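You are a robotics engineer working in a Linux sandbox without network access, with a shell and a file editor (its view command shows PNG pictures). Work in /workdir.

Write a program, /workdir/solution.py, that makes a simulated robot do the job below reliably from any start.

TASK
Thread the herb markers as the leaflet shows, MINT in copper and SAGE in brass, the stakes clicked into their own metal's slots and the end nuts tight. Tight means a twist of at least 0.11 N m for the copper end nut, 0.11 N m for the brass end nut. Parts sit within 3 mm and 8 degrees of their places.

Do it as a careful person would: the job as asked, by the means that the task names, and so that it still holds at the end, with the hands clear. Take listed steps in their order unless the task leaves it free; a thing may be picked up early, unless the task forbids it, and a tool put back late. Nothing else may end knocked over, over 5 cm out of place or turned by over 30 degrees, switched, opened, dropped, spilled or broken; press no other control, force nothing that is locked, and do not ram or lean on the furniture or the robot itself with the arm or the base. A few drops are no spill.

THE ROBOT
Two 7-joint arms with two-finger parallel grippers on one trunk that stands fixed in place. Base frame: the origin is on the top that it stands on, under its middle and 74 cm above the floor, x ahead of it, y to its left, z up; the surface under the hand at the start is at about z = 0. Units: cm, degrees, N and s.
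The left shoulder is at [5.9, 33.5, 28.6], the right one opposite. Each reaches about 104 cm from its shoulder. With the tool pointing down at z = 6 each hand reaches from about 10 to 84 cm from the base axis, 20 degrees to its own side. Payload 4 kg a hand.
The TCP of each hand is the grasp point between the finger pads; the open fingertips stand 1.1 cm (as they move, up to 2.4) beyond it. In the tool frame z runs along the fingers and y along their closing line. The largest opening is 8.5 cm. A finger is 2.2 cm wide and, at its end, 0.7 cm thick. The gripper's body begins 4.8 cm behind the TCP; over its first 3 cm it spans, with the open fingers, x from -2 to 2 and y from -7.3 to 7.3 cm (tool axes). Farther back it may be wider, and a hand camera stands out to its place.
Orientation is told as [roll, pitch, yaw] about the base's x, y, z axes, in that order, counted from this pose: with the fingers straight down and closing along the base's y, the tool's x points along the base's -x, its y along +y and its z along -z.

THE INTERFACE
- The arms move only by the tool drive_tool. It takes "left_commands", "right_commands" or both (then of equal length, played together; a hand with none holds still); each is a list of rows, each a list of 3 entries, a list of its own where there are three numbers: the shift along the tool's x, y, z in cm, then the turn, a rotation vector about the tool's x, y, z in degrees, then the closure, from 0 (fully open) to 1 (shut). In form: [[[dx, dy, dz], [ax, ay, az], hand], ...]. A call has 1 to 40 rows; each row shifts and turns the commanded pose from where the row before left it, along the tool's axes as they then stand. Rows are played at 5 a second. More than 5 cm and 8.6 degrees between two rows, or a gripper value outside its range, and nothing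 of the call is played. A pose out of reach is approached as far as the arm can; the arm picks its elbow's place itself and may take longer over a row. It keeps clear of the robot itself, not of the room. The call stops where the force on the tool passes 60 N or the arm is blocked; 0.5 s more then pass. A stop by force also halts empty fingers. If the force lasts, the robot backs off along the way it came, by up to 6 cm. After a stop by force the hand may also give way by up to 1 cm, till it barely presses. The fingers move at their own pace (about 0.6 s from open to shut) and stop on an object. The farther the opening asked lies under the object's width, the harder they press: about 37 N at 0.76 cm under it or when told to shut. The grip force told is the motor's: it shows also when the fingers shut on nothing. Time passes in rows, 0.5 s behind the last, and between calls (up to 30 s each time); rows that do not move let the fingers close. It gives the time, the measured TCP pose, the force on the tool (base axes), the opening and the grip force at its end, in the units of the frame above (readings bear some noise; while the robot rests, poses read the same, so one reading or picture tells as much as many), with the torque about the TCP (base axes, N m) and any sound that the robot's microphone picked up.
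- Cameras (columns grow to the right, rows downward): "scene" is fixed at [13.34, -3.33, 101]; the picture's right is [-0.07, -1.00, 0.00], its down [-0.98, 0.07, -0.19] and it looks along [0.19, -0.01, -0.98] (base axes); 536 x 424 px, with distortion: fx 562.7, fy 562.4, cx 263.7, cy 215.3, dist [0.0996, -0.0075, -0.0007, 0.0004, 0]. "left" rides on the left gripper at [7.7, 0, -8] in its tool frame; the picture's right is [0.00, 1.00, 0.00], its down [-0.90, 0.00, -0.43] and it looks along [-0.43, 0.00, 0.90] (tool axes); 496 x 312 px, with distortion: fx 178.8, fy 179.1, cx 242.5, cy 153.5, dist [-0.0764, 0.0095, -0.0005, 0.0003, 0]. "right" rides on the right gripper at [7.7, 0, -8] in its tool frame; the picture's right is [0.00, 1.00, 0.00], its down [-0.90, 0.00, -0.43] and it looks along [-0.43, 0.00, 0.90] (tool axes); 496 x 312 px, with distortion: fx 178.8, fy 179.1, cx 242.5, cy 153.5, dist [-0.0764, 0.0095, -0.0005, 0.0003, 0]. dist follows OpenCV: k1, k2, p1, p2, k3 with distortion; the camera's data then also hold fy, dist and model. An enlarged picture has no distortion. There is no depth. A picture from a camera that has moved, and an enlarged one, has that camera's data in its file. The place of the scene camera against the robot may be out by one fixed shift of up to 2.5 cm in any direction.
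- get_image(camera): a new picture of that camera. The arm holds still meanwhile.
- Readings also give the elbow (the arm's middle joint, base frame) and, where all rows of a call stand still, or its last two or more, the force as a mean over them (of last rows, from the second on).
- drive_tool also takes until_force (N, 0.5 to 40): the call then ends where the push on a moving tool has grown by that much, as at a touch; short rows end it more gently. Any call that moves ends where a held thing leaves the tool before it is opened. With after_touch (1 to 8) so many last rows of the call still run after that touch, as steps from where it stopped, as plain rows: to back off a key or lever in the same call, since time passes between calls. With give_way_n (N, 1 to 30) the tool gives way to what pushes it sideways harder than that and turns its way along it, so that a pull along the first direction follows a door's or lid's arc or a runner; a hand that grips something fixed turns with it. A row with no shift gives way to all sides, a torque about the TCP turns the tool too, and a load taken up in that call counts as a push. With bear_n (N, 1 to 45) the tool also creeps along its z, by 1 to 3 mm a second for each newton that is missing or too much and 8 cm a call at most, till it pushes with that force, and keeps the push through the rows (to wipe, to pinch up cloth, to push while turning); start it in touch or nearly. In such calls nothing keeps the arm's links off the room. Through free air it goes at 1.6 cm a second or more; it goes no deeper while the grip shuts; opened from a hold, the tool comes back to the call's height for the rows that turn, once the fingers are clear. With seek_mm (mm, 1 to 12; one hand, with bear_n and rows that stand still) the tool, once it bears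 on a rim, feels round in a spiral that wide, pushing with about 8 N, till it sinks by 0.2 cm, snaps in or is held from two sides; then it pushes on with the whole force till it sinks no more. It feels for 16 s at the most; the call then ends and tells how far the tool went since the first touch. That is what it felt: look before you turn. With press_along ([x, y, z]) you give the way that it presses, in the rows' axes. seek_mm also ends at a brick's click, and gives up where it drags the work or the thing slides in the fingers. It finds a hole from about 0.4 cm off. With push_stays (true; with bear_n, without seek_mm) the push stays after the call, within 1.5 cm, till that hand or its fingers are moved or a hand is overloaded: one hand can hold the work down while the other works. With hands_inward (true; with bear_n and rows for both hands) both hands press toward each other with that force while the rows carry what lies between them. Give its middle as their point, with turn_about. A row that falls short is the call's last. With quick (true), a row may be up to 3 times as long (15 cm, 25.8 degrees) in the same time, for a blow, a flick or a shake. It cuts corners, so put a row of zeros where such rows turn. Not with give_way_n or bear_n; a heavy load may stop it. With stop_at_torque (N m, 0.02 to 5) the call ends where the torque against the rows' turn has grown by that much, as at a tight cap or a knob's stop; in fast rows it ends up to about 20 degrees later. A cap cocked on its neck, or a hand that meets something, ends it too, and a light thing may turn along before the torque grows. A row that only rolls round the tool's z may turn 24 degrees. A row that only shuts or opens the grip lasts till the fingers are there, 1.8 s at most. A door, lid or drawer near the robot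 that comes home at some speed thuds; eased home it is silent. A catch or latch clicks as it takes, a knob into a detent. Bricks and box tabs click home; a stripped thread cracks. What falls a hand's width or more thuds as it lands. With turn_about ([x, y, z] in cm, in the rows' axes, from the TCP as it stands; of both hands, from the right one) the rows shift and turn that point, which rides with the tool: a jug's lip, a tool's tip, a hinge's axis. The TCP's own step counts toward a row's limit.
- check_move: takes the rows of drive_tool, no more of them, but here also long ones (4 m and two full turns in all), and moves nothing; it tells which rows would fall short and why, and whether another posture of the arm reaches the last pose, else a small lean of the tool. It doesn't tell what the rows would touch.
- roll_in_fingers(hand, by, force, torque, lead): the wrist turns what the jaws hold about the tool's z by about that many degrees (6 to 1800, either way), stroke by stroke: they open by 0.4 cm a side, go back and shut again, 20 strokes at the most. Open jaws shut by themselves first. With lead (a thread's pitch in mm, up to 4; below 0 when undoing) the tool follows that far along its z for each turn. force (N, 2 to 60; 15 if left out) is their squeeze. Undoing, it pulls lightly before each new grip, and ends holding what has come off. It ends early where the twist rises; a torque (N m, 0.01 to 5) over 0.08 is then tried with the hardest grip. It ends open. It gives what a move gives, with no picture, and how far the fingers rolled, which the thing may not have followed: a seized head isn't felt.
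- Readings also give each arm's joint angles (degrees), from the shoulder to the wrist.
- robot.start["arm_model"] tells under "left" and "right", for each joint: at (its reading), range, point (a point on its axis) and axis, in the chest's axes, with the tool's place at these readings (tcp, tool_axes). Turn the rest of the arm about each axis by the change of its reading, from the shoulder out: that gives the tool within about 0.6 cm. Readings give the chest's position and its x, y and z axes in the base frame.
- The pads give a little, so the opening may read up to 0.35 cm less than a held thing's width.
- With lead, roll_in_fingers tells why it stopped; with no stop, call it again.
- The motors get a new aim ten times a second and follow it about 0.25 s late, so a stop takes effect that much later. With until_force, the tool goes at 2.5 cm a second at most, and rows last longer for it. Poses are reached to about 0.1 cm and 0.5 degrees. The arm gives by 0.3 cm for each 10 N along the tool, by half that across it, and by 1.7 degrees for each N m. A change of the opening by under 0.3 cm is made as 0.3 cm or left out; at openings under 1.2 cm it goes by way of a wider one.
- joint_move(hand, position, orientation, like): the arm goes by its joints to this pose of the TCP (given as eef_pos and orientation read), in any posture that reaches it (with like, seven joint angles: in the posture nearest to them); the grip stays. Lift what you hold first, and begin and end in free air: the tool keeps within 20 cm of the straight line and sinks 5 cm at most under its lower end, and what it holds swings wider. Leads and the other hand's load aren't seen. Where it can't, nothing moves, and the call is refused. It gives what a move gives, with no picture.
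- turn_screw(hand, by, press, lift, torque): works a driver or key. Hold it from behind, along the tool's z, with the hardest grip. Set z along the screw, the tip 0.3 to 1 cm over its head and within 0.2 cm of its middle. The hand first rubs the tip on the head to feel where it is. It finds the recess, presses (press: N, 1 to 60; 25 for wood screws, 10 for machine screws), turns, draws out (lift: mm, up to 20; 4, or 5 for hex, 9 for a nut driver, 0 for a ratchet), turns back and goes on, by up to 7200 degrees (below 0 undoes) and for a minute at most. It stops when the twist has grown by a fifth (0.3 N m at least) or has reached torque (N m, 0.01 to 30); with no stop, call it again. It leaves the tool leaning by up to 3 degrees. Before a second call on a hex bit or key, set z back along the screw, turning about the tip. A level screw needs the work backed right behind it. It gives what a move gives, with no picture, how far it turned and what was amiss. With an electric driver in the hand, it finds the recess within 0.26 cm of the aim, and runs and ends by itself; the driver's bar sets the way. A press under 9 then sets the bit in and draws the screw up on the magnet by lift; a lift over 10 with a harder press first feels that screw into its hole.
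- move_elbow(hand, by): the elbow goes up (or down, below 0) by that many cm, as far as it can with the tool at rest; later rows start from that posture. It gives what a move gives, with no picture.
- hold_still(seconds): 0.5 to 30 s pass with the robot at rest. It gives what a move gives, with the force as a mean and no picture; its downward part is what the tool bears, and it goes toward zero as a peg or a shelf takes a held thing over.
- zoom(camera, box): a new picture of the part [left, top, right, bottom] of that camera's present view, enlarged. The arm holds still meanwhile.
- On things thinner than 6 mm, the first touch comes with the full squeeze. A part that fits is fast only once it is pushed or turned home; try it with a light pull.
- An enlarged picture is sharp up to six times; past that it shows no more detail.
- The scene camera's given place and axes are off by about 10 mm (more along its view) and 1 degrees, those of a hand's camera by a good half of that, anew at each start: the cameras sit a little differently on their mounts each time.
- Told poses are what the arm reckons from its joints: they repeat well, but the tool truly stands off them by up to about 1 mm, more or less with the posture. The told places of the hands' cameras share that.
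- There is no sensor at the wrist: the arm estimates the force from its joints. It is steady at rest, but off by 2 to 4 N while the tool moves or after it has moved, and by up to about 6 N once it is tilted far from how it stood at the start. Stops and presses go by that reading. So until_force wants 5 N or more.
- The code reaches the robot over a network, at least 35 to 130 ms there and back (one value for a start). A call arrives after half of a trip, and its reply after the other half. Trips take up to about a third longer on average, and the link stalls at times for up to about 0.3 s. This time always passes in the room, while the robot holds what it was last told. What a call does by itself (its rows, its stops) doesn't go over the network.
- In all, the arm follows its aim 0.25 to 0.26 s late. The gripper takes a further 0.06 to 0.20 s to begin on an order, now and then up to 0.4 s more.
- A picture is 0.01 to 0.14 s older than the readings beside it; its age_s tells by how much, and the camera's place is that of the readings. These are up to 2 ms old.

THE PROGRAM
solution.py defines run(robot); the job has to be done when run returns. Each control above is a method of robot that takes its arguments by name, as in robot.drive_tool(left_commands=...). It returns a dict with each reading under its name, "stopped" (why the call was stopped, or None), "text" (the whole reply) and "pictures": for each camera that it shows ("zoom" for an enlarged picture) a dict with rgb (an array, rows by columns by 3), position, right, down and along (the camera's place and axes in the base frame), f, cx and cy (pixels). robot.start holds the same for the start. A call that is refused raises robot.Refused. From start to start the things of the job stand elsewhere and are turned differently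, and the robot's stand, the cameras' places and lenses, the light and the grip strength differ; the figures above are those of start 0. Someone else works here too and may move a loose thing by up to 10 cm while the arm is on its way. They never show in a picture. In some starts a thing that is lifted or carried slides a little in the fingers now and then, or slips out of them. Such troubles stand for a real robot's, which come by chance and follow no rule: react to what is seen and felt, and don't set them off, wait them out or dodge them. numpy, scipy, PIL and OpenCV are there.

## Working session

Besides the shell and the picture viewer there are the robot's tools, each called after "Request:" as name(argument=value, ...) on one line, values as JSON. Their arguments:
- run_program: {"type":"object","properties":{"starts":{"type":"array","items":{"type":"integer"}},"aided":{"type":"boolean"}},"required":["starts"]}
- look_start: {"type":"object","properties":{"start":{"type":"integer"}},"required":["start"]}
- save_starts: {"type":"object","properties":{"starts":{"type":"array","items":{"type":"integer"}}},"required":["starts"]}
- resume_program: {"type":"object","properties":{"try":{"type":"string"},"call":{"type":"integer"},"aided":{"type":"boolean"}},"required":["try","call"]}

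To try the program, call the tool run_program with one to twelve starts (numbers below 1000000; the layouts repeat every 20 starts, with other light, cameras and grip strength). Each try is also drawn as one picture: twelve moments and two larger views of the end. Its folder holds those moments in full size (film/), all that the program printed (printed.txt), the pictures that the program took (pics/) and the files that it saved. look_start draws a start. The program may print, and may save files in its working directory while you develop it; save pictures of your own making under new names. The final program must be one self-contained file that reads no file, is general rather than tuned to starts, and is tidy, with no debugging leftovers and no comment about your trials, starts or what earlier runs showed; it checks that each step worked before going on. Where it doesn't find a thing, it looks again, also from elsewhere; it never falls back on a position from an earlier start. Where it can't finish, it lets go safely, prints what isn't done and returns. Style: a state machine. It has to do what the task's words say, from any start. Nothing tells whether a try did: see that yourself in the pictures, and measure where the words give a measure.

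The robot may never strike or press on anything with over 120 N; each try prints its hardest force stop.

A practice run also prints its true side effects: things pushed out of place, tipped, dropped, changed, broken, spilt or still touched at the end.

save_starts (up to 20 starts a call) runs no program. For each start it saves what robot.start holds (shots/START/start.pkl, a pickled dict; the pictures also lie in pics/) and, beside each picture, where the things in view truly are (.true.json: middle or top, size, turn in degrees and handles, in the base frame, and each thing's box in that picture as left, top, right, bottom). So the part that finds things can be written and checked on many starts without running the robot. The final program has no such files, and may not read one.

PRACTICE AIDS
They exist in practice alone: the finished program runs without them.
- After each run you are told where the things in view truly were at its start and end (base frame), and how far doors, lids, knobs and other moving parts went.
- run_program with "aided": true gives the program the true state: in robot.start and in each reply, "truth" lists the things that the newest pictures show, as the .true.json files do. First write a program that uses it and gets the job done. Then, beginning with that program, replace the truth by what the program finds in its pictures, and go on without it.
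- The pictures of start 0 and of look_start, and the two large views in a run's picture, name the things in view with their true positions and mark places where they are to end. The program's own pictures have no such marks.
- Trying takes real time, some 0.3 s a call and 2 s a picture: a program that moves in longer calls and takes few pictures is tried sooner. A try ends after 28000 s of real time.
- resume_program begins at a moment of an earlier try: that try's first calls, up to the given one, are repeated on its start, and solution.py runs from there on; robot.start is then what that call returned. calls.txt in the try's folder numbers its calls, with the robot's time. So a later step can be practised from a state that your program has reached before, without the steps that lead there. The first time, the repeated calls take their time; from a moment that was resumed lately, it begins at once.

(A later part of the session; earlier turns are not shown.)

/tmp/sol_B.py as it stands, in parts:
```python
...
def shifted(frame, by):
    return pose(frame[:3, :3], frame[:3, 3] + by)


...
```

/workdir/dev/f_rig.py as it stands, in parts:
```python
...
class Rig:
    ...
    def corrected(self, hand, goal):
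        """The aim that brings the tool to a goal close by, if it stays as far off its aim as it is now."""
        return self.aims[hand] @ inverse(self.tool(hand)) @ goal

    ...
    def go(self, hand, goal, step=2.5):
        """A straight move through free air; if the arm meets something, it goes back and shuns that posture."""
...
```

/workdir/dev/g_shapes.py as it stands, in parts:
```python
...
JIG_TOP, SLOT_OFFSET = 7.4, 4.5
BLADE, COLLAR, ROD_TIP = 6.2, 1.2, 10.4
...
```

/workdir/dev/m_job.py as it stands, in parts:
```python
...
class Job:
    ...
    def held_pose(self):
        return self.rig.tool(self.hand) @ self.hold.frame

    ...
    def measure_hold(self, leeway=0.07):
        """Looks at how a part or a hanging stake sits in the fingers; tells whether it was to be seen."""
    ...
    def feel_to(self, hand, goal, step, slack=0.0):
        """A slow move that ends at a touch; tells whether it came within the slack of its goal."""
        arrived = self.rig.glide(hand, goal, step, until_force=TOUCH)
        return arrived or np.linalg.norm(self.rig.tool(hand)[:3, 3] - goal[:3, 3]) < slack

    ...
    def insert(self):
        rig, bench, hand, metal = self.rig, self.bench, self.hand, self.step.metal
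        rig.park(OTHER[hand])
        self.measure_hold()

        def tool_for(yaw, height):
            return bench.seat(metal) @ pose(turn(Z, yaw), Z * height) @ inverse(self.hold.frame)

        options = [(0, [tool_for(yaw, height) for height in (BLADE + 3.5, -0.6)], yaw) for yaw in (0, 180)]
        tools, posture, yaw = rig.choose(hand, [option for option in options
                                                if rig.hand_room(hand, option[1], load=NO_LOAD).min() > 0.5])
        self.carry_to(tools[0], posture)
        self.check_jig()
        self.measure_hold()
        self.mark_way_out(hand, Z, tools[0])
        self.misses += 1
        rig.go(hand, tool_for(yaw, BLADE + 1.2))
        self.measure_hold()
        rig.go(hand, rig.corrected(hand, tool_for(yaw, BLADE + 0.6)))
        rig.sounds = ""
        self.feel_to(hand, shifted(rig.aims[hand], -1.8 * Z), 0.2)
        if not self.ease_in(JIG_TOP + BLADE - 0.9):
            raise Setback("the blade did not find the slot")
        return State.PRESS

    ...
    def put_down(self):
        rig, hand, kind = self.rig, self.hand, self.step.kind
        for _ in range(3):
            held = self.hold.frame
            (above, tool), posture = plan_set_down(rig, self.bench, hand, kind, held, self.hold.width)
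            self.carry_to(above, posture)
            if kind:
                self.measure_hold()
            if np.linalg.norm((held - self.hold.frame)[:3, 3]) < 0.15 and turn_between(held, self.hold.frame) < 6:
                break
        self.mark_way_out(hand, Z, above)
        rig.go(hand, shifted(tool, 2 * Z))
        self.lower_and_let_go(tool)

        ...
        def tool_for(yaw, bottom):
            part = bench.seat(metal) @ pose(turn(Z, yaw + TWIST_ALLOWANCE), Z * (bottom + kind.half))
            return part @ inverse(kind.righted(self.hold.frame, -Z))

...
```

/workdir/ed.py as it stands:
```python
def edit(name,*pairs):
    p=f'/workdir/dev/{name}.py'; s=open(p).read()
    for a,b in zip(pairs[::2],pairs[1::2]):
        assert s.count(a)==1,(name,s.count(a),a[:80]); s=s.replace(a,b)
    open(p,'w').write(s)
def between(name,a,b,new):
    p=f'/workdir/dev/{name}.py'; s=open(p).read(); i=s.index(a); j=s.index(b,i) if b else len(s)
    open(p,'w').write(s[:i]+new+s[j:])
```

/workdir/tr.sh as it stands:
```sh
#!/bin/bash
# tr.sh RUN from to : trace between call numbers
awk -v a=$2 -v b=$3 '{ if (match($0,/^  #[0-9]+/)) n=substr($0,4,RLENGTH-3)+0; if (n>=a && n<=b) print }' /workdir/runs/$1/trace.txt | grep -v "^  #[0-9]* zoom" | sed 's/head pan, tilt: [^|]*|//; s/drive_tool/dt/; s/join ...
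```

```bash
cd /workdir; python3 - <<'E'
from ed import *
edit('m_job','''        rig.go(hand, tool_for(yaw, BLADE + 1.2))
        self.measure_hold()
        rig.go(hand, rig.corrected(hand, tool_for(yaw, BLADE + 0.6)))
        rig.sounds = ""
        self.feel_to(hand, shifted(rig.aims[hand], -1.8 * Z), 0.2)
''','''        for _ in range(3):
            rig.go(hand, tool_for(yaw, BLADE + 1.2))
            self.measure_hold()
            rig.go(hand, rig.corrected(hand, tool_for(yaw, BLADE + 0.6)))
            self.feel_to(hand, shifted(rig.aims[hand], -1.8 * Z), 0.2)
            if self.held_pose()[2, 3] < JIG_TOP + BLADE - 0.45:
                break
        rig.sounds = ""
''')
E
./tr.sh 035_start35 250 266 200; ./tr.sh 035_start39 541 552 200;  ./tr.sh 035_start39 578 584 200; ./tr.sh 035_start31 450 470 200
```

```text
  #250 t=562 dt left  -> [41.76 -9.88 23.68] z[-0.06  0.07 -1.  ] yaw 130 gap 3.0 F[-2.2 -1.7 -0.1] 
    track_jig: moved 0.04427763131931752 share 0.89 [34.2  -7.97  7.4 ] z[-0.  0.  1.] head -140.9
    on_axis: share 0.75 letter 0.95 off [ 0.    0.01  0.05 -0.51  0.04  0.88] 
== NEXT_STEP after #252 t=562 : T bead on the copper stake
== FIND_PART after #252 t=562 : T bead on the copper stake
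  #253 t=567 jm left  -> [25.33  0.25 24.21] z[-0.05 -0.23 -0.97] yaw 126 gap 3.0 F[-0.4 -0.8  1.3] 
  #254 t=569 jm left  -> [20.32 11.76 14.3 ] z[ 0.  0. -1.] yaw 135 gap 3.0 F[-0.7 -3.5  3.3] 
  #256 t=570 dt left  -> [30.22 21.65 14.27] z[-0. -0. -1.] yaw 135 gap 3.0 F[-1.3 -0.5  0.9] 
    recognise: [27.82 14.13  1.7 ] floors [0.8] -> T bead [27.81 14.28  1.67] z[0. 0. 1.] head 19.1 level True 
== FIND_PART after #257 t=570 : T bead on the copper stake
== PICK_PART after #257 t=570 : T bead on the copper stake
    plan_grasp: left cost 0.1 tool z[ 0.  0. -1.] y[-0.95 -0.33  0.  ] opening 3.4 held [0.   0.   2.21] z[ 0.  0. -1.]
  #258 t=573 dt left  -> [30.21 21.65 14.29] z[ 0.  0. -1.] yaw 135 gap 3.4 F[-1.5 -1.   0.9] 
  #259 t=574 jm left  -> [27.84 14.26  9.88] z[-0.  0. -1.] yaw 109 gap 3.4 F[-1.  -0.6  2.2] 
    follow: share 0.76 moved [-0.03  0.01  0.01] 1.0 
  #261 t=576 dt left  -> [27.76 14.32  6.29] z[ 0.  0. -1.] yaw 110 gap 3.4 F[-1.5 -1.   1.1] 
  #262 t=577 dt left {'until_force': 6.0} -> [27.75 14.28  3.88] z[-0.  0. -1.] yaw 110 gap 3.4 F[-1.5 -1.   1.5] 
  #263 t=578 dt left  -> [27.75 14.28  3.89] z[-0.  0. -1.] yaw 110 gap 0.0 F[-1.5 -1.   1.4] 
  SETBACK the fingers did not close on it
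== RECOVER after #263 t=578 : T bead on the copper stake
  #264 t=580 dt left  -> [27.75 14.28  3.88] z[-0.  0. -1.] yaw 110 gap 2.81 F[-1.4 -0.8  1.4] 
  #265 t=581 dt left  -> [27.77 14.25 10.94] z[ 0.  0. -1.] yaw 110 gap 2.81 F[-0.1 -1.2  0.1] 
== SEARCH after #265 t=581 : T bead on the copper stake
  #266 t=589 jm left  -> [33.61 14.29 35.62] z[-0.19 -0.   -0.98] yaw 0 gap 2.81 F[-2.6 -1.5  1.2] 
  #541 t=1168 dt right  -> [ 21.77 -38.21  14.81] z[-0.18  0.18 -0.97] yaw 135 gap 3.29 F[-1.3  1.  -0.3] 
  #542 t=1170 jm right  -> [ 19.14 -45.87   9.14] z[-0.3   0.3  -0.91] yaw 135 gap 3.29 F[-0.7  2.2 -0.2] 
    follow: share 0.68 moved [-0.    0.02  0.01] -0.0 
  #544 t=1171 dt right  -> [ 18.04 -44.74   5.87] z[-0.3   0.3  -0.91] yaw 135 gap 3.29 F[-0.8  1.5 -1.1] 
  #545 t=1173 dt right {'until_force': 6.0} -> [ 17.32 -44.05   3.66] z[-0.3   0.3  -0.91] yaw 135 gap 3.29 F[-1.2  1.3 -0.9] 
  #546 t=1174 dt right  -> [ 17.31 -44.05   3.68] z[-0.3   0.3  -0.91] yaw 135 gap 1.67 F[-1.3  1.2 -0.8] 
    in_fingers: agree 0.81 held [0.38 0.01 2.01] z[-0.42 -0.   -0.91] change [-0.02  0.01 -0.  ] 0.0 
  #548 t=1176 dt right  -> [ 17.29 -44.    10.72] z[-0.3   0.3  -0.91] yaw 135 gap 1.67 F[-1.8  1.6 -2.1] 
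  cpu 3.2
== SET_DOWN after #548 t=1176 : brass end nut on the brass stake
  #549 t=1178 jm right  -> [ 36.82 -43.22   9.95] z[-0.09  0.41 -0.91] yaw 101 gap 0.0 F[-1.6  2.  -0.9] stopped (right hand): the held thing left the tool
  SETBACK it has slipped out of the fingers
== RECOVER after #549 t=1178 : brass end nut on the brass stake
== SEARCH after #549 t=1178 : brass end nut on the brass stake
  #550 t=1189 jm right  -> [ 42.46 -36.01  35.69] z[-0.19  0.   -0.98] yaw -0 gap 0.0 F[-1.3  0.3 -0.2] 
    track_jig: moved 0.1655925620799687 share 0.89 [ 28.51 -12.11   7.4 ] z[-0.  0.  1.] head -173.7
    take_in: stakes {} spots (37,36 N ) (33,40 R ) (32,11 O ) (32,6 R ) (37,-15 R ) (21,-17 R ) (20,-9 R ) (35,-44 co) (35,-12 br) (33,-13 A ) (26,-14 co) (22,-13 co)
== FIND_PART after #551 t=1189 : brass end nut on the brass stake
  #552 t=1194 jm right  -> [ 42.78 -41.83  14.25] z[ 0.  0. -1.] yaw -45 gap 0.0 F[-0.9  1.7  1.4] 
  #578 t=1248 dt right {'until_force': 6.0} -> [ 43.95 -36.09   2.73] z[-0.  0. -1.] yaw -135 gap 3.41 F[-1.5  1.1  0.9] 
  #579 t=1249 dt right  -> [ 43.97 -36.09   2.74] z[-0.  0. -1.] yaw -135 gap 1.61 F[-1.4  1.   1.1] 
    in_fingers: agree 0.70 held [-0.01  0.03  1.81] z[-0. -0. -1.] change [-0.01  0.03 -0.  ] 0.0 
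  #581 t=1250 dt right  -> [ 43.95 -36.18   9.77] z[-0.  0. -1.] yaw -135 gap 1.61 F[-1.   1.  -1.4] 
== THREAD after #581 t=1250 : brass end nut on the brass stake
  #582 t=1253 jm right  -> [ 45.6  -48.01  27.37] z[ 0.03 -0.17 -0.98] yaw -137 gap 1.61 F[-0.3  2.1  0.8] 
  #583 t=1257 jm right  -> [ 41.81 -22.56  24.29] z[ 0.06  0.02 -1.  ] yaw -37 gap 0.0 F[-1.1  0.9  0.2] heard: thud | stopped (right hand): the held thing left the tool
  SETBACK it has slipped out of the fingers
== RECOVER after #583 t=1257 : brass end nut on the brass stake
== SEARCH after #583 t=1257 : brass end nut on the brass stake
  #584 t=1260 jm right  -> [ 47.73 -22.48  35.63] z[-0.19 -0.   -0.98] yaw 0 gap 0.0 F[-1.4  1.  -0.9] 
  #450 get_image left
    track_jig: moved None share 0.33 [31.74  0.54  7.4 ] z[ 0. -0.  1.] head 165.8
  SETBACK the jig is not where it was
== RECOVER after #450 t=815 : I bead on the copper stake
== THREAD after #450 t=815 : I bead on the copper stake
  #451 t=818 jm left  -> [27.32  1.6  23.93] z[-0.  0. -1.] yaw -12 gap 1.79 F[0.3 1.2 0.5] 
    track_jig: moved None share 0.58 [31.74  0.54  7.4 ] z[ 0. -0.  1.] head 165.8
  #453 get_image left
    track_jig: moved None share 0.37 [31.74  0.54  7.4 ] z[ 0. -0.  1.] head 165.8
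  SETBACK the jig is not where it was
== RECOVER after #453 t=818 : I bead on the copper stake
== WITHDRAW after #453 t=818 : I bead on the copper stake
  #454 t=821 jm left  -> [27.47  1.63 26.96] z[-0.  0. -1.] yaw -12 gap 1.79 F[-1.8  0.8 -0.7] 
  #455 t=823 jm left  -> [37.95 12.04 10.13] z[ 0. -0. -1.] yaw -0 gap 1.79 F[-1.2  0.5  0.3] 
    in_fingers: agree 0.70 held [-0.02  0.01  2.58] z[-0.03 -0.   -1.  ] change [ 0.01 -0.    0.37] 1.9 
  #457 t=824 jm left  -> [37.99 12.01 10.6 ] z[ 0.01 -0.   -1.  ] yaw -0 gap 1.79 F[-1.   2.4 -1.9] 
    in_fingers: agree 0.71 held [-0.02  0.01  2.58] z[-0.03 -0.   -1.  ] change [ 0.  0. -0.] 0.0 
  #459 t=825 dt left  -> [37.95 11.93  5.53] z[-0. -0. -1.] yaw -0 gap 1.79 F[-0.3  3.4  1. ] 
  #460 t=827 dt left {'until_force': 6.0} -> [37.96 11.94  3.6 ] z[-0. -0. -1.] yaw -0 gap 1.79 F[1.  3.1 2.4] 
  #461 t=828 dt left  -> [37.96 11.94  3.59] z[-0. -0. -1.] yaw -0 gap 3.19 F[0.9 3.  2.4] 
  #462 t=830 dt left  -> [37.98 12.03 10.61] z[-0. -0. -1.] yaw -0 gap 3.19 F[-1.4  3.6  0.5] 
  #463 t=833 jm left  -> [39.97 39.98 32.05] z[ 0.  0. -1.] yaw 60 gap 3.19 F[0.1 1.4 1.3] 
peak MB 607 cpu 204
```

```bash
cd /workdir && ls && wc -l dev/*.py && cat build.sh
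```

```text
__pycache__
build.sh
cmprec.py
data
dev
e1.py
e10.py
e2.py
e3.py
e4.py
e5.py
e6.py
e7.py
e8.py
e9.py
ed.py
endpics.py
evrec.py
lib.py
mkrec.py
mkresume.py
mock.py
montage.py
moves.py
off.py
pics
plainpics.py
probe_roll.py
probe_roll2.py
runs
shots
show.py
showrec.py
solution.py
start0
summ.py
t1.py
t10.py
t11.py
t12.py
t13.py
t14.py
t15.py
t16.py
t17.py
t18.py
t19.py
t2.py
t20.py
t21.py
t22.py
t23.py
t24.py
t25.py
t26.py
t27.py
t28.py
t3.py
t30.py
t31.py
t32.py
t33.py
t34.py
t35.py
t36.py
t37.py
t38.py
t39.py
t4.py
t40.py
t41.py
t42.py
t43.py
t44.py
t45.py
t46.py
t47.py
t48.py
t49.py
t5.py
t50.py
t51.py
t52.py
t53.py
t54.py
t55.py
t56.py
t57.py
t58.py
t59.py
t6.py
t60.py
t61.py
t62.py
t63.py
t64.py
t65.py
t66.py
t67.py
t68.py
t69.py
t7.py
t70.py
t71.py
t72.py
t73.py
t74.py
t75.py
t76.py
t77.py
t78.py
t79.py
t8.py
t80.py
t81.py
t82.py
t83.py
t84.py
t85.py
t86.py
t87.py
t88.py
t89.py
t9.py
t90.py
t91.py
t92.py
tr.sh
v
    86 dev/a_geom.py
    63 dev/b_arm.py
   104 dev/c_room.py
   101 dev/d_view.py
   194 dev/e_fit.py
   310 dev/f_rig.py
    62 dev/g_shapes.py
    47 dev/h_calib.py
    93 dev/i_survey.py
   332 dev/j_parts.py
   213 dev/k_bench.py
   228 dev/l_plan.py
   654 dev/m_job.py
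    34 dev/x0.py
    41 dev/x1.py
    48 dev/x2.py
    52 dev/x3.py
    40 dev/x4.py
     6 dev/x5.py
    16 dev/x6.py
    40 dev/x_dev.py
     1 dev/x_dp.py
    19 dev/x_drop.py
     2 dev/x_ds.py
   117 dev/x_log.py
     1 dev/x_res.py
     2 dev/x_resume.py
  2906 total
#!/bin/bash
cd /workdir; cat dev/[a-w]_*.py $(for x in "$@"; do echo dev/$x.py; done) > solution.py; python3 -m py_compile solution.py && wc solution.py
```

```bash
cd /workdir && cat dev/m_job.py
```

```text
# ---------------------------------------------------------------- the job

Step = collections.namedtuple("Step", "metal kind")
STEPS = [Step(metal, None) for metal in WORDS] + [Step(metal, GLASS_BEAD) for metal in WORDS]
STEPS += [Step(metal, CUBES[WORDS[metal][-layer]]) for layer in (1, 2, 3, 4) for metal in ("brass", "copper")]
STEPS += [Step(metal, NUTS[metal]) for metal in WORDS]

OVERVIEWS = np.array([(30, 23, 0), (30, -23, 0), (31, 0, 0), (21, 12, 0), (21, -12, 0), (43, 14, 0), (43, -14, 0),
                      (24, 34, 0), (24, -38, 0), (42, 34, 0), (42, -38, 0)], float)
CALIBRATION_VIEWS = ((-45, 0, 7), (-135, 0, -7), (-180, 25, 0), (-225, 0, 7), (-90, -20, -7), (0, 20, 0), (45, 0, -7))
OVER_RODS = JIG_TOP + ROD_TIP + 6.5
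TOUCH, HARDEST_PUSH = 6.0, 50.0
NUT_TORQUE, NUT_PITCH, NUT_TURN, NUT_STROKE = 0.17, 0.8, 1600, 90
TWIST_ALLOWANCE, JIG_LEEWAY = 1.5, 1.5
MOST_SETBACKS = 12

State = enum.Enum("State", "SURVEY CALIBRATE NEXT_STEP SEARCH FIND_STAKE PICK_STAKE HAND_OVER INSERT PRESS "
                           "RETAKE FIND_PART PICK_PART SET_DOWN THREAD START_NUT TIGHTEN CHECK SQUARE RECOVER "
                           "WITHDRAW END")


class Hold:
    """What the working hand holds: the thing's pose in the tool frame and its width between the pads."""

    def __init__(self, frame, width):
        self.frame, self.width = frame, width


class Job:
    """A state machine: each state is the method of the same name, which gives the state that follows."""

    def __init__(self, robot):
        self.rig = Rig(robot)
        self.bench = Bench(self.rig)
        self.steps = list(STEPS)
        self.overviews, self.wide_views = [], list(self.rig.lenses.values())
        self.uncalibrated = list(HANDS)
        self.hand, self.hold, self.spot = HANDS[0], None, None
        self.ways_out = {}
        self.last_seen = self.on_rod = None
        self.placed = self.tight = False
        self.setbacks = self.searches = self.misses = self.checks = self.turned = 0
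        self.failed = State.SURVEY

    def run(self, state=State.SURVEY):
        while state is not State.END:
            try:
                state = getattr(self, state.name.lower())()
            except Setback as setback:
                print(f"{state.name}: {setback}")
                self.setbacks += 1
                self.failed = self.failed if state is State.RECOVER else state
                state = State.END if self.setbacks > MOST_SETBACKS + 3 else State.RECOVER
        for step in self.steps:
            print(f"Not done: {self.describe(step)}")

    @staticmethod
    def describe(step):
        return f"{step.kind.name} on the {step.metal} stake" if step.kind else f"{step.metal} stake in its slot"

    @property
    def step(self):
        return self.steps[0]

    @property
    def finding(self):
        return State.FIND_PART if self.step.kind else State.FIND_STAKE

    def hand_for(self, place):
        return "left" if place[1] > self.bench.jig[1, 3] / 2 else "right"

    def with_either_hand(self, action):
        """Does something with the working hand; where that cannot reach, the other one takes over."""
        try:
            return action()
        except OutOfReach:
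            self.rig.park(self.hand)
            self.hand = OTHER[self.hand]
            return action()

    # --- holding

    def take_hold(self, frame, width):
        self.hold = Hold(frame, width)
        self.rig.loads[self.hand] = np.array([[*frame[:3, 3], 1.3]]) if self.step.kind else stake_balls(frame)

    def end_hold(self):
        self.rig.loads[self.hand], self.hold = NO_LOAD, None

    def held_pose(self):
        return self.rig.tool(self.hand) @ self.hold.frame

    def slipped_out(self):
        return self.rig.gap(self.hand) < 0.55 * self.hold.width

    def check_hold(self):
        if self.hold and self.slipped_out():
            raise Setback("it has slipped out of the fingers")

    def measure_hold(self, leeway=0.07):
        """Looks at how a part or a hanging stake sits in the fingers; tells whether it was to be seen."""
        self.check_hold()
        frame, kind = self.held_pose(), self.step.kind
        if kind:
            found = in_fingers(kind, frame, self.rig.look(self.hand, frame[:3, 3], 2.0), leeway)
        else:
            found = hanging_stake(frame, self.rig.look(self.hand, carry(frame, np.outer((-BLADE, 2), Z)), 1.0))
        if found is not None:
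            self.take_hold(inverse(self.rig.tool(self.hand)) @ found, self.hold.width)
        return found is not None

    def carry_to(self, goal, posture):
        self.rig.travel(self.hand, goal, posture)
        self.check_hold()

    def routing(self):
        """The state that deals with what is held."""
        if self.misses >= 2:
            return State.SET_DOWN
        if not self.step.kind:
            if angle_between(self.hold.frame[:3, 2], -Z) < 25:
                return State.INSERT
            return State.HAND_OVER if rod_grasps(self.hold.frame) else State.SET_DOWN
        return State.THREAD if readiness(self.step.kind, self.hold.frame, self.hold.width) <= 1 else State.SET_DOWN

    # --- close quarters

    def mark_way_out(self, hand, direction, goal):
        self.ways_out[hand] = (direction, goal[:3, 3] @ direction)

    def come_out(self, hand):
        """Takes a hand back from close quarters into free air."""
        if hand in self.ways_out:
            (direction, level), here = self.ways_out[hand], self.rig.aims[hand]
            self.rig.go(hand, shifted(here, direction * max(level - here[:3, 3] @ direction, 0)), 2.0)
            del self.ways_out[hand]

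    def feel_to(self, hand, goal, step, slack=0.0):
        """A slow move that ends at a touch; tells whether it came within the slack of its goal."""
        arrived = self.rig.glide(hand, goal, step, until_force=TOUCH)
        return arrived or np.linalg.norm(self.rig.tool(hand)[:3, 3] - goal[:3, 3]) < slack

    def pick_up(self, plan, tool):
        """Comes down on a thing as planned and shuts the fingers on it."""
        rig, hand = self.rig, self.hand
        self.mark_way_out(hand, Z, shifted(tool, LIFT * Z))
        rig.go(hand, tool @ pose(place=-2.4 * Z))
        if not self.feel_to(hand, tool, 0.5, 0.2):
            raise Setback("the fingers met something on their way down")
        if not min(plan.width, 1.8) - 0.3 < rig.grip(hand, 0) < plan.width + 0.3:
            raise Setback("the fingers did not close on it")
        self.take_hold(plan.held, plan.width)

    def close_on_rod(self, hand):
        if abs(self.rig.grip(hand, 0) - ROD_WIDTH) > 0.2:
            raise Setback("the fingers did not close on the rod")

    def ease_in(self, level):
        """Gets what is held past a rim and under a height by bearing on it and, where it sticks, by feeling round."""
        rig, hand, sticks = self.rig, self.hand, 0
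        self.check_hold()
        while sticks < 2 and self.held_pose()[2, 3] > level:
            before, down = self.held_pose()[2, 3], rig.tool(hand)[:3, :3].T @ -Z
            search = {"seek_mm": 4} if sticks else {}
            rig.drive(hand, rig.rest_rows(hand, 10), bear_n=8, press_along=down.tolist(), **search)
            rig.aims[hand] = rig.tool(hand)
            self.check_hold()
            sticks = sticks + 1 if self.held_pose()[2, 3] > before - 0.3 else 0
        return self.held_pose()[2, 3] <= level

    def mark_placed(self):
        """From here on the thing counts as being on its rod or in its slot, till a check shows otherwise."""
        self.placed, self.checks = True, 0
        self.bench.stacks.setdefault(self.step.metal, [])
        self.bench.publish()
        self.mark_way_out(self.hand, Z, pose(place=Z * OVER_RODS))

    def leave_on_rod(self):
        """Lets go of what has been put in its place and lifts the hand off the rod."""
        self.mark_placed()
        self.rig.grip(self.hand, 3.0)
        self.end_hold()
        self.come_out(self.hand)
        return State.CHECK

    # --- looking

    def look_at_jig(self, spare=1.0):
        """Looks at the jig past what the hand holds; gives how far it has moved, or None if it is not seen."""
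        view = self.rig.look(self.hand, carry(self.bench.jig, JIG_CORNERS), spare)
        view.screens += self.rig.load_blocks(self.hand)
        return self.bench.track_jig(view)

    def check_jig(self):
        """Looks at the jig, if need be from elsewhere, so that the next moves go by where it stands now."""
        rig, hand, moved = self.rig, self.hand, self.look_at_jig()
        if moved is None:
            moved = self.look_at_jig(12)
        if moved is None:
            here, posture = rig.aims[hand], rig.joints(hand)
            rig.take_vantage(hand, self.bench.jig[:3, 3], 30, shunned=[here])
            moved = self.look_at_jig(6)
            if moved is not None and moved <= JIG_LEEWAY:
                self.carry_to(here, posture)
        if moved is None or moved > JIG_LEEWAY:
            raise Setback("the jig is not where it was")

    def overview(self, middle):
        hand = "left" if middle[1] >= 0 else "right"
        tool = self.rig.viewpoint(middle, 45, 0, 11)
        self.rig.park(OTHER[hand])
        if not self.rig.reaches(hand, [tool]) or self.rig.hand_room(hand, tool)[0] < 2:
            tool = self.rig.take_vantage(hand, middle, 40, 11)[0]
        else:
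            self.rig.travel(hand, tool)
        corners = grid((-21, 21), (-30, 30), [0.0]) @ turn(Z, heading(tool[:3, 0])).T
        return hand, self.rig.look(hand, middle + corners)

    def look_in_stereo(self, points, spare, shunned=()):
        second = self.with_either_hand(
            lambda: self.rig.take_vantage(self.hand, np.mean(points, axis=0), 21, 0, (-7, 7), shunned))[1]
        views = [self.rig.look(self.hand, points, spare)]
        self.rig.go(self.hand, second)
        return views + [self.rig.look(self.hand, points, spare)]

    # --- states: getting to know the bench

    def survey(self):
        for middle in OVERVIEWS[len(self.overviews):max(len(self.overviews) + 1, 3)]:
            hand, view = self.overview(middle)
            self.overviews.append(view)
            self.wide_views.append(self.rig.look_round(hand))
        self.bench.find_fixtures(self.overviews, self.wide_views)
        return State.CALIBRATE

    def calibrate(self):
        rig, bench, hand, views = self.rig, self.bench, self.uncalibrated[0], []
        rig.park(OTHER[hand])
        rig.screens = bench.leaflet
        for yaw, lean, aside in CALIBRATION_VIEWS:
            tool = rig.viewpoint(bench.jig[:3, 3], 20, yaw + 15 * rig.arms[hand].side + 20 * self.setbacks, lean, aside)
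            if len(views) < 6 and rig.hand_room(hand, tool)[0] > 2 and rig.reaches(hand, [tool]):
                rig.travel(hand, tool)
                views.append(rig.look(hand, carry(bench.jig, JIG_CORNERS), 1.5))
        jig = settle_eye(views, bench.jig)
        if jig is None:
            bench.track_jig(self.overview(bench.jig[:3, 3] * (1, 1, 0))[1])
            raise Setback("the views of the jig do not agree")
        self.uncalibrated.pop(0)
        bench.jig = copper_first(jig, views)
        bench.publish()
        if self.uncalibrated:
            return State.CALIBRATE
        bench.find_surroundings(self.overviews, self.wide_views)
        for view, middle in zip(self.overviews, OVERVIEWS):
            view.screens += rig.screens
            bench.take_in(view, middle, ON_RAILS)
        return State.NEXT_STEP

    def next_step(self):
        self.setbacks = self.searches = self.misses = self.turned = 0
        self.last_seen, self.placed, self.tight = None, False, False
        return self.finding if self.steps else State.WITHDRAW

    def search(self):
        """Takes another overview, beginning where the thing was last seen."""
        middles = list(OVERVIEWS)
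        if self.last_seen is not None:
            last = np.clip(self.last_seen, (20, -36, 0), (44, 32, 0))
            middles = [last] + sorted(middles, key=lambda middle: np.linalg.norm(middle - last))
        if self.searches >= len(middles):
            print(f"Nothing is to be found for: {self.describe(self.step)}")
            return State.WITHDRAW
        middle, self.searches = middles[self.searches], self.searches + 1
        view = self.overview(middle)[1]
        if view.frames(carry(self.bench.jig, JIG_CORNERS)).all():
            self.bench.track_jig(view)
        self.bench.track_boards(view)
        self.bench.take_in(view, middle, 1.5)
        return self.finding

    # --- states: the stakes

    def find_stake(self):
        metal, bench = self.step.metal, self.bench
        if metal not in bench.stakes:
            return State.SEARCH
        guess = bench.stakes[metal]
        self.hand, self.last_seen = self.hand_for(guess[:3, 3]), guess[:3, 3]
        crosswise = [pose(downward(heading(guess[:3, 2]) + yaw)) for yaw in (90, -90)]
        views = self.look_in_stereo(carry(guess, STAKE_ENDS), 2.0, crosswise)
        bench.note_stake(metal, locate_stake(metal, guess, views))
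        return State.PICK_STAKE if metal in bench.stakes else State.SEARCH

    def pick_stake(self):
        rig, metal = self.rig, self.step.metal
        stake, self.searches = self.bench.stakes[metal], 0
        plan = self.with_either_hand(lambda: plan_stake_grasp(rig, self.hand, metal, stake))
        rig.grip(self.hand, plan.opening)
        rig.travel(self.hand, plan.hover, plan.posture)
        view = rig.look(self.hand, carry(stake, np.outer((-BLADE, 4), Z)), 1.0)
        seen, share = fit(STAKE, stake, [view], (0.3, 0.3, 0.02, 0.01, 0.01, 1), (0.3, 0.2, 0.1, 0.05), np.eye(3))
        if share < 0.4:
            raise Setback("the stake is not where it was")
        self.pick_up(plan, seen @ inverse(stake) @ plan.tool)
        self.bench.note_stake(metal, None)
        self.come_out(self.hand)
        return self.routing()

    def hand_over(self):
        """The other hand takes the stake's rod end on, so that it can hold the stake upright."""
        rig, giver, taker = self.rig, self.hand, OTHER[self.hand]
        self.check_hold()
        rig.park(taker)
        self.misses += 1
        giving, posture, grasp = plan_hand_over(rig, giver, self.hold.frame)
        self.carry_to(giving, posture)
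        rig.grip(taker, 3.0)
        guess = self.held_pose()
        (before, _), posture = rig.choose(taker, [(0, [guess @ grasp @ pose(place=-9 * Z), guess @ grasp])])
        rig.travel(taker, before, posture)
        self.check_hold()
        stake = offered_stake(guess, rig.look(giver, carry(guess, np.outer((-BLADE, 2), Z)), 1.5),
                              rig.look(taker, carry(guess, STAKE_ENDS), 2.5))
        if stake is None:
            raise Setback("the stake is not to be seen between the fingers")
        self.take_hold(inverse(rig.tool(giver)) @ stake, self.hold.width)
        if turn_between(stake, guess) > 25:
            return self.routing()
        tool = stake @ grasp
< truncated 2 characters >      rig.go(taker, tool @ pose(place=-7.5 * Z))
        self.mark_way_out(taker, -tool[:3, 2], before)
        if not self.feel_to(taker, tool, 0.5, 0.7):
            raise Setback("the fingers met something on their way to the rod")
        self.close_on_rod(taker)
        self.end_hold()
        self.hand, self.misses, frame = taker, 0, inverse(rig.tool(taker)) @ stake
        self.take_hold(shifted(frame, -frame[1, 3] * Y), ROD_WIDTH)
        del self.ways_out[taker]
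        self.mark_way_out(giver, -giving[:3, 2], giving @ pose(place=-APPROACH * Z))
        rig.grip(giver, 3.5)
        self.come_out(giver)
        return State.INSERT

    def insert(self):
        rig, bench, hand, metal = self.rig, self.bench, self.hand, self.step.metal
        rig.park(OTHER[hand])
        self.measure_hold()

        def tool_for(yaw, height):
            return bench.seat(metal) @ pose(turn(Z, yaw), Z * height) @ inverse(self.hold.frame)

        options = [(0, [tool_for(yaw, height) for height in (BLADE + 3.5, -0.6)], yaw) for yaw in (0, 180)]
        tools, posture, yaw = rig.choose(hand, [option for option in options
                                                if rig.hand_room(hand, option[1], load=NO_LOAD).min() > 0.5])
        self.carry_to(tools[0], posture)
        self.check_jig()
        self.measure_hold()
        self.mark_way_out(hand, Z, tools[0])
        self.misses += 1
        for _ in range(3):
            rig.go(hand, tool_for(yaw, BLADE + 1.2))
            self.measure_hold()
            rig.go(hand, rig.corrected(hand, tool_for(yaw, BLADE + 0.6)))
            self.feel_to(hand, shifted(rig.aims[hand], -1.8 * Z), 0.2)
            if self.held_pose()[2, 3] < JIG_TOP + BLADE - 0.45:
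                break
        rig.sounds = ""
        if not self.ease_in(JIG_TOP + BLADE - 0.9):
            raise Setback("the blade did not find the slot")
        return State.PRESS

    def press(self):
        """Slides the blade down its slot and pushes till it clicks."""
        rig, hand = self.rig, self.hand
        self.mark_placed()
        spare = self.held_pose()[2, 3] - JIG_TOP - 0.7
        if spare > 0:
            self.feel_to(hand, shifted(rig.aims[hand], -spare * Z), 0.5)
            self.ease_in(JIG_TOP + 1.1)
        aim = rig.aims[hand]
        for _ in range(30):
            clicked, aim = "snap" in rig.sounds or "click" in rig.sounds, shifted(aim, -0.3 * Z)
            rig.glide(hand, aim, 0.15)
            if clicked or rig.state["stopped"] or rig.force(hand)[2] > HARDEST_PUSH:
                break
            rig.aims[hand] = aim
        if not rig.state["stopped"]:
            rig.aims[hand] = aim
            rig.glide(hand, rig.tool(hand))
        return self.leave_on_rod()

    def retake(self):
        """Takes hold of the rod of a stake that stands in its slot but is not home."""
        self.misses += 1
        height = self.on_rod[2, 3] + ROD_TIP + PALM + 0.6
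        self.come_round(heading(self.bench.jig[:3, 0]) + np.array([0, 180]), height, [])
        self.close_on_rod(self.hand)
        self.take_hold(inverse(self.rig.tool(self.hand)) @ self.on_rod, ROD_WIDTH)
        self.rig.sounds = ""
        return State.PRESS

    # --- states: the small parts

    def find_part(self):
        spot = self.bench.likeliest(self.step.kind, self.searches / 3)
        if spot is None:
            return State.SEARCH
        self.spot, self.hand = spot, self.hand_for(spot.place)
        if spot.kind is self.step.kind:
            return State.PICK_PART
        spot.looks.append(self.rig.tool(self.hand))
        views = self.look_in_stereo([spot.place], 2.0, spot.looks[:-1])
        spot.looks[-1] = views[0].tool
        self.bench.identify(spot, views)
        if spot.kind is None and not self.searches:
            self.last_seen = spot.place
            return State.SEARCH
        return State.FIND_PART

    def pick_part(self):
        rig, spot, kind = self.rig, self.spot, self.step.kind
        self.last_seen, self.searches, plans = spot.place, 0, []
        for hand in (self.hand, OTHER[self.hand]):
            if not plans or plans[0][0].cost > 11:
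                rig.park(OTHER[hand])
                plans += [(plan, hand) for plan in [plan_grasp(rig, hand, spot)] if plan]
        spot.kind, spot.looks = None, []
        if not plans:
            raise Setback(f"there is no way to grasp the {kind.name}")
        plan, hand = min(plans, key=lambda pair: pair[0].cost)
        self.hand = hand
        spot.grasps.append(plan.tool)
        rig.park(OTHER[hand])
        rig.grip(hand, plan.opening)
        rig.travel(hand, plan.hover, plan.posture)
        seen = follow(kind, spot.frame, rig.look(hand, spot.place, 2.2))
        if seen is None:
            raise Setback(f"the {kind.name} is not where it was")
        tool = (seen @ inverse(spot.frame) if kind.letter else pose(place=seen[:3, 3] - spot.place)) @ plan.tool
        self.pick_up(plan, tool)
        self.bench.remove(spot)
        self.measure_hold(0.4)
        self.come_out(hand)
        return self.routing()

    def put_down(self):
        rig, hand, kind = self.rig, self.hand, self.step.kind
        for _ in range(3):
            held = self.hold.frame
            (above, tool), posture = plan_set_down(rig, self.bench, hand, kind, held, self.hold.width)
            self.carry_to(above, posture)
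            if kind:
                self.measure_hold()
            if np.linalg.norm((held - self.hold.frame)[:3, 3]) < 0.15 and turn_between(held, self.hold.frame) < 6:
                break
        self.mark_way_out(hand, Z, above)
        rig.go(hand, shifted(tool, 2 * Z))
        self.lower_and_let_go(tool)

    def lower_and_let_go(self, tool):
        rig, hand = self.rig, self.hand
        self.feel_to(hand, tool, 0.4)
        self.last_seen = self.held_pose()[:3, 3]
        if not self.step.kind:
            self.bench.note_stake(self.step.metal, self.held_pose())
        self.mark_way_out(hand, Z, shifted(rig.aims[hand], LIFT * Z))
        rig.grip(hand, self.hold.width + 1.4)
        self.end_hold()
        self.come_out(hand)

    def set_down(self):
        """Puts the thing on the table, to take it anew with a better grasp."""
        self.put_down()
        kind, self.misses = self.step.kind, 0
        if kind:
            self.bench.add(Spot(self.last_seen, turn(Z, kind.hue)[:2, 0] * kind.strength))
        self.setbacks += 0.5
        return self.finding if self.setbacks < MOST_SETBACKS else State.WITHDRAW

    def thread(self):
        rig, bench, hand, (metal, kind) = self.rig, self.bench, self.hand, self.step
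        rig.park(OTHER[hand])

        def tool_for(yaw, bottom):
            part = bench.seat(metal) @ pose(turn(Z, yaw + TWIST_ALLOWANCE), Z * (bottom + kind.half))
            return part @ inverse(kind.righted(self.hold.frame, -Z))

        def lowest():
            return max(bench.stack_height(metal) + 0.1, ROD_TIP + PALM + 0.35 - self.hold.frame[2, 3] - kind.half)

        options = []
        for yaw in range(0, 360, 90 if kind.letter else 30):
            tools = [tool_for(yaw, bottom) for bottom in (ROD_TIP + 3, lowest())]
            room = rig.hand_room(hand, tools, 3.0, but=(metal,), load=NO_LOAD).min()
            cost = max(2 - room, 0) if room > 0.3 else np.inf
            if kind.shape is NUT:
                posture = rig.posture(hand, tools)[0]
                cost += np.inf if posture is None else 4 - rig.arms[hand].wrist_room(posture) / 90
            options.append((cost, tools, yaw))
        tools, posture, yaw = rig.choose(hand, options)
        self.carry_to(tools[0], posture)
        self.check_jig()
        self.measure_hold()
        if self.routing() is not State.THREAD:
            return self.routing()
        self.mark_way_out(hand, Z, tools[0])
        self.misses += 1
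        rig.go(hand, tool_for(yaw, ROD_TIP + 1.2))
        rig.go(hand, rig.corrected(hand, tool_for(yaw, ROD_TIP + 0.5)))
        self.feel_to(hand, shifted(rig.aims[hand], -1.7 * Z), 0.2)
        on_tip, (least, most) = JIG_TOP + ROD_TIP + kind.half, (0.2, 0.8) if kind.shape is NUT else (0.9, np.inf)
        if not self.ease_in(on_tip - least) or self.held_pose()[2, 3] < on_tip - most:
            raise Setback(f"the {kind.name} did not find the rod")
        if kind.shape is NUT:
            return State.START_NUT
        self.feel_to(hand, shifted(rig.aims[hand], Z * (JIG_TOP + lowest() + kind.half - self.held_pose()[2, 3])), 0.5)
        return self.leave_on_rod()

    def start_nut(self):
        """Gives the nut its first turn without letting go of it."""
        rig, hand = self.rig, self.hand
        self.mark_placed()
        down = rig.tool(hand)[:3, :3].T @ -Z
        count = int(np.clip((rig.arms[hand].wrist_room(rig.joints(hand)) - 15) // 8, 1, 40))
        rig.drive(hand, [[[0.0] * 3, (8 * down).tolist(), 1.0]] * count, turn_about=self.hold.frame[:3, 3].tolist(),
                  bear_n=5, press_along=down.tolist())
        rig.aims[hand] = rig.tool(hand)
        return self.leave_on_rod()

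    def come_round(self, yaws, height, twists):
        """Lowers the open fingers round the top part of the stack, at a yaw from which the hand can twist so far."""
        rig, hand, metal, options = self.rig, self.hand, self.step.metal, []
        place = self.bench.seat(metal)[:2, 3]
        for yaw in yaws:
            tools = [pose(downward(yaw), (*place, OVER_RODS))]
            tools += [pose(downward(yaw + twist), (*place, height)) for twist in (0, *twists)]
            if rig.hand_room(hand, tools, 3.4, but=(metal,)).min() > 0.3:
                options.append((0, tools))
        (above, around, *_), posture = rig.choose(hand, options)
        rig.grip(hand, 3.4)
        rig.travel(hand, above, posture)
        self.check_jig()
        around[:2, 3] = self.bench.seat(metal)[:2, 3]
        self.mark_way_out(hand, Z, above)
        if not self.feel_to(hand, around, 0.5, 0.3):
            raise Setback("the fingers met something on their way down the stake")

    def tighten(self):
        """Screws the nut down, centring the hand anew for each stroke. If it seems tight early, it is tried again."""
        rig, hand = self.rig, self.hand
        self.misses += 1
        height = JIG_TOP + self.bench.stack_height(self.step.metal) + 0.6 + fingertip(1.7)
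        self.come_round(range(0, 360, 30), height, (-NUT_STROKE / 2, -NUT_STROKE))
        centred, stuck = rig.aims[hand], False
        for _ in range(2 * NUT_TURN // NUT_STROKE):
            reply = rig.call("roll_in_fingers", hand=hand, by=NUT_STROKE, force=15, torque=NUT_TORQUE, lead=NUT_PITCH)
            rig.aims[hand] = rig.tool(hand)
            self.turned += reply["fingers rolled"]
            was_stuck, stuck = stuck, "torque asked" in str(reply["stopped"])
            if stuck and (was_stuck or self.turned > NUT_TURN):
                self.tight = True
                return self.leave_on_rod()
            rig.go(hand, centred)
        raise Setback("the nut does not come tight")

    def square(self):
        """Turns the top cube square to the jig."""
        rig, hand, cube = self.rig, self.hand, self.on_rod
        self.misses += 1
        twist = wrap(heading(self.bench.jig[:3, 0]) + TWIST_ALLOWANCE - heading(cube[:3, 0]), 90)
        height = max(cube[2, 3] + fingertip(1.8) - 0.5, JIG_TOP + ROD_TIP + PALM + 0.35)
        self.come_round(heading(cube[:3, 0]) + np.arange(0, 360, 90), height, [twist])
        rig.grip(hand, 1.6)
        rig.go(hand, rig.aims[hand] @ pose(turn(Z, -twist)))
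        return self.leave_on_rod()

    def check(self):
        """Looks, from another side each time, whether the thing sits in its place."""
        rig, bench, hand, (metal, kind) = self.rig, self.bench, self.hand, self.step
        self.checks += 1
        in_stack = pose(place=Z * (bench.stack_height(metal) + kind.half if kind else 0))
        here, aside = rig.aims[hand], rig.aims[hand] @ pose(place=6 * X)
        if self.checks == 1 and rig.line_room(hand, here, aside) > 1.5 and rig.reaches(hand, [here, aside]):
            rig.go(hand, aside)
        else:
            rig.take_vantage(hand, (bench.seat(metal) @ in_stack)[:3, 3] + Z, 24, -25, shunned=[here])
        self.look_at_jig()
        place = bench.seat(metal) @ in_stack
        view = rig.look(hand, place[:3, 3], 2.5)
        view.screens = [screen for screen in view.screens if screen not in rig.things.get(metal, [])]
        self.on_rod = on_axis(kind, place, view)
        if self.on_rod is not None and kind in NUTS.values() and not self.tight:
            return State.TIGHTEN
        if self.on_rod is None or abs(self.on_rod[2, 3] - place[2, 3]) > 0.25:
            if self.checks < 4:
                return State.CHECK
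            if self.on_rod is not None and self.misses < 4 and (self.tight or not kind):
                return State.TIGHTEN if kind else State.RETAKE
            self.placed = self.tight = False
            if not kind:
                bench.stacks.pop(metal, None)
                bench.publish()
            raise Setback(f"not to be seen: {self.describe(self.step)}")
        askew = abs(wrap(heading(self.on_rod[:3, 0]) - heading(place[:3, 0]) - 1, 90))
        if kind and kind.letter and askew > 3.5 and self.misses < 4:
            return State.SQUARE
        if kind:
            bench.stacks[metal].append(kind)
            bench.publish()
        self.steps.pop(0)
        return State.NEXT_STEP

    # --- states: when something has gone wrong, and the end

    def recover(self):
        rig = self.rig
        if self.hold and (self.placed or self.slipped_out()):
            self.last_seen, self.searches = self.held_pose()[:3, 3], 0
            self.end_hold()
            if np.linalg.norm((self.last_seen - self.bench.seat(self.step.metal)[:3, 3])[:2]) < 3:
                self.mark_placed()
        for hand in list(self.ways_out):
            rig.aims[hand] = rig.tool(hand)
            if rig.gap(hand) < 2.4 and not (self.hold and self.hand == hand):
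                rig.grip(hand, 2.8)
            self.come_out(hand)
        if self.setbacks >= MOST_SETBACKS or not self.steps:
            return State.WITHDRAW
        if self.uncalibrated:
            return self.failed
        if self.hold:
            return self.routing()
        if self.placed:
            self.checks = max(self.checks, 1)
            return State.CHECK
        return State.SEARCH

    def withdraw(self):
        """Puts down what is still held and takes both hands clear."""
        if self.hold and self.failed is State.WITHDRAW:
            lowest = place_balls(self.rig.aims[self.hand], self.rig.loads[self.hand])[..., 2].min()
            self.lower_and_let_go(shifted(self.rig.aims[self.hand], (0.9 - lowest) * Z))
        elif self.hold:
            self.put_down()
        for hand in HANDS:
            self.rig.park(hand)
        return State.END


def run(robot):
    Job(robot).run()
```

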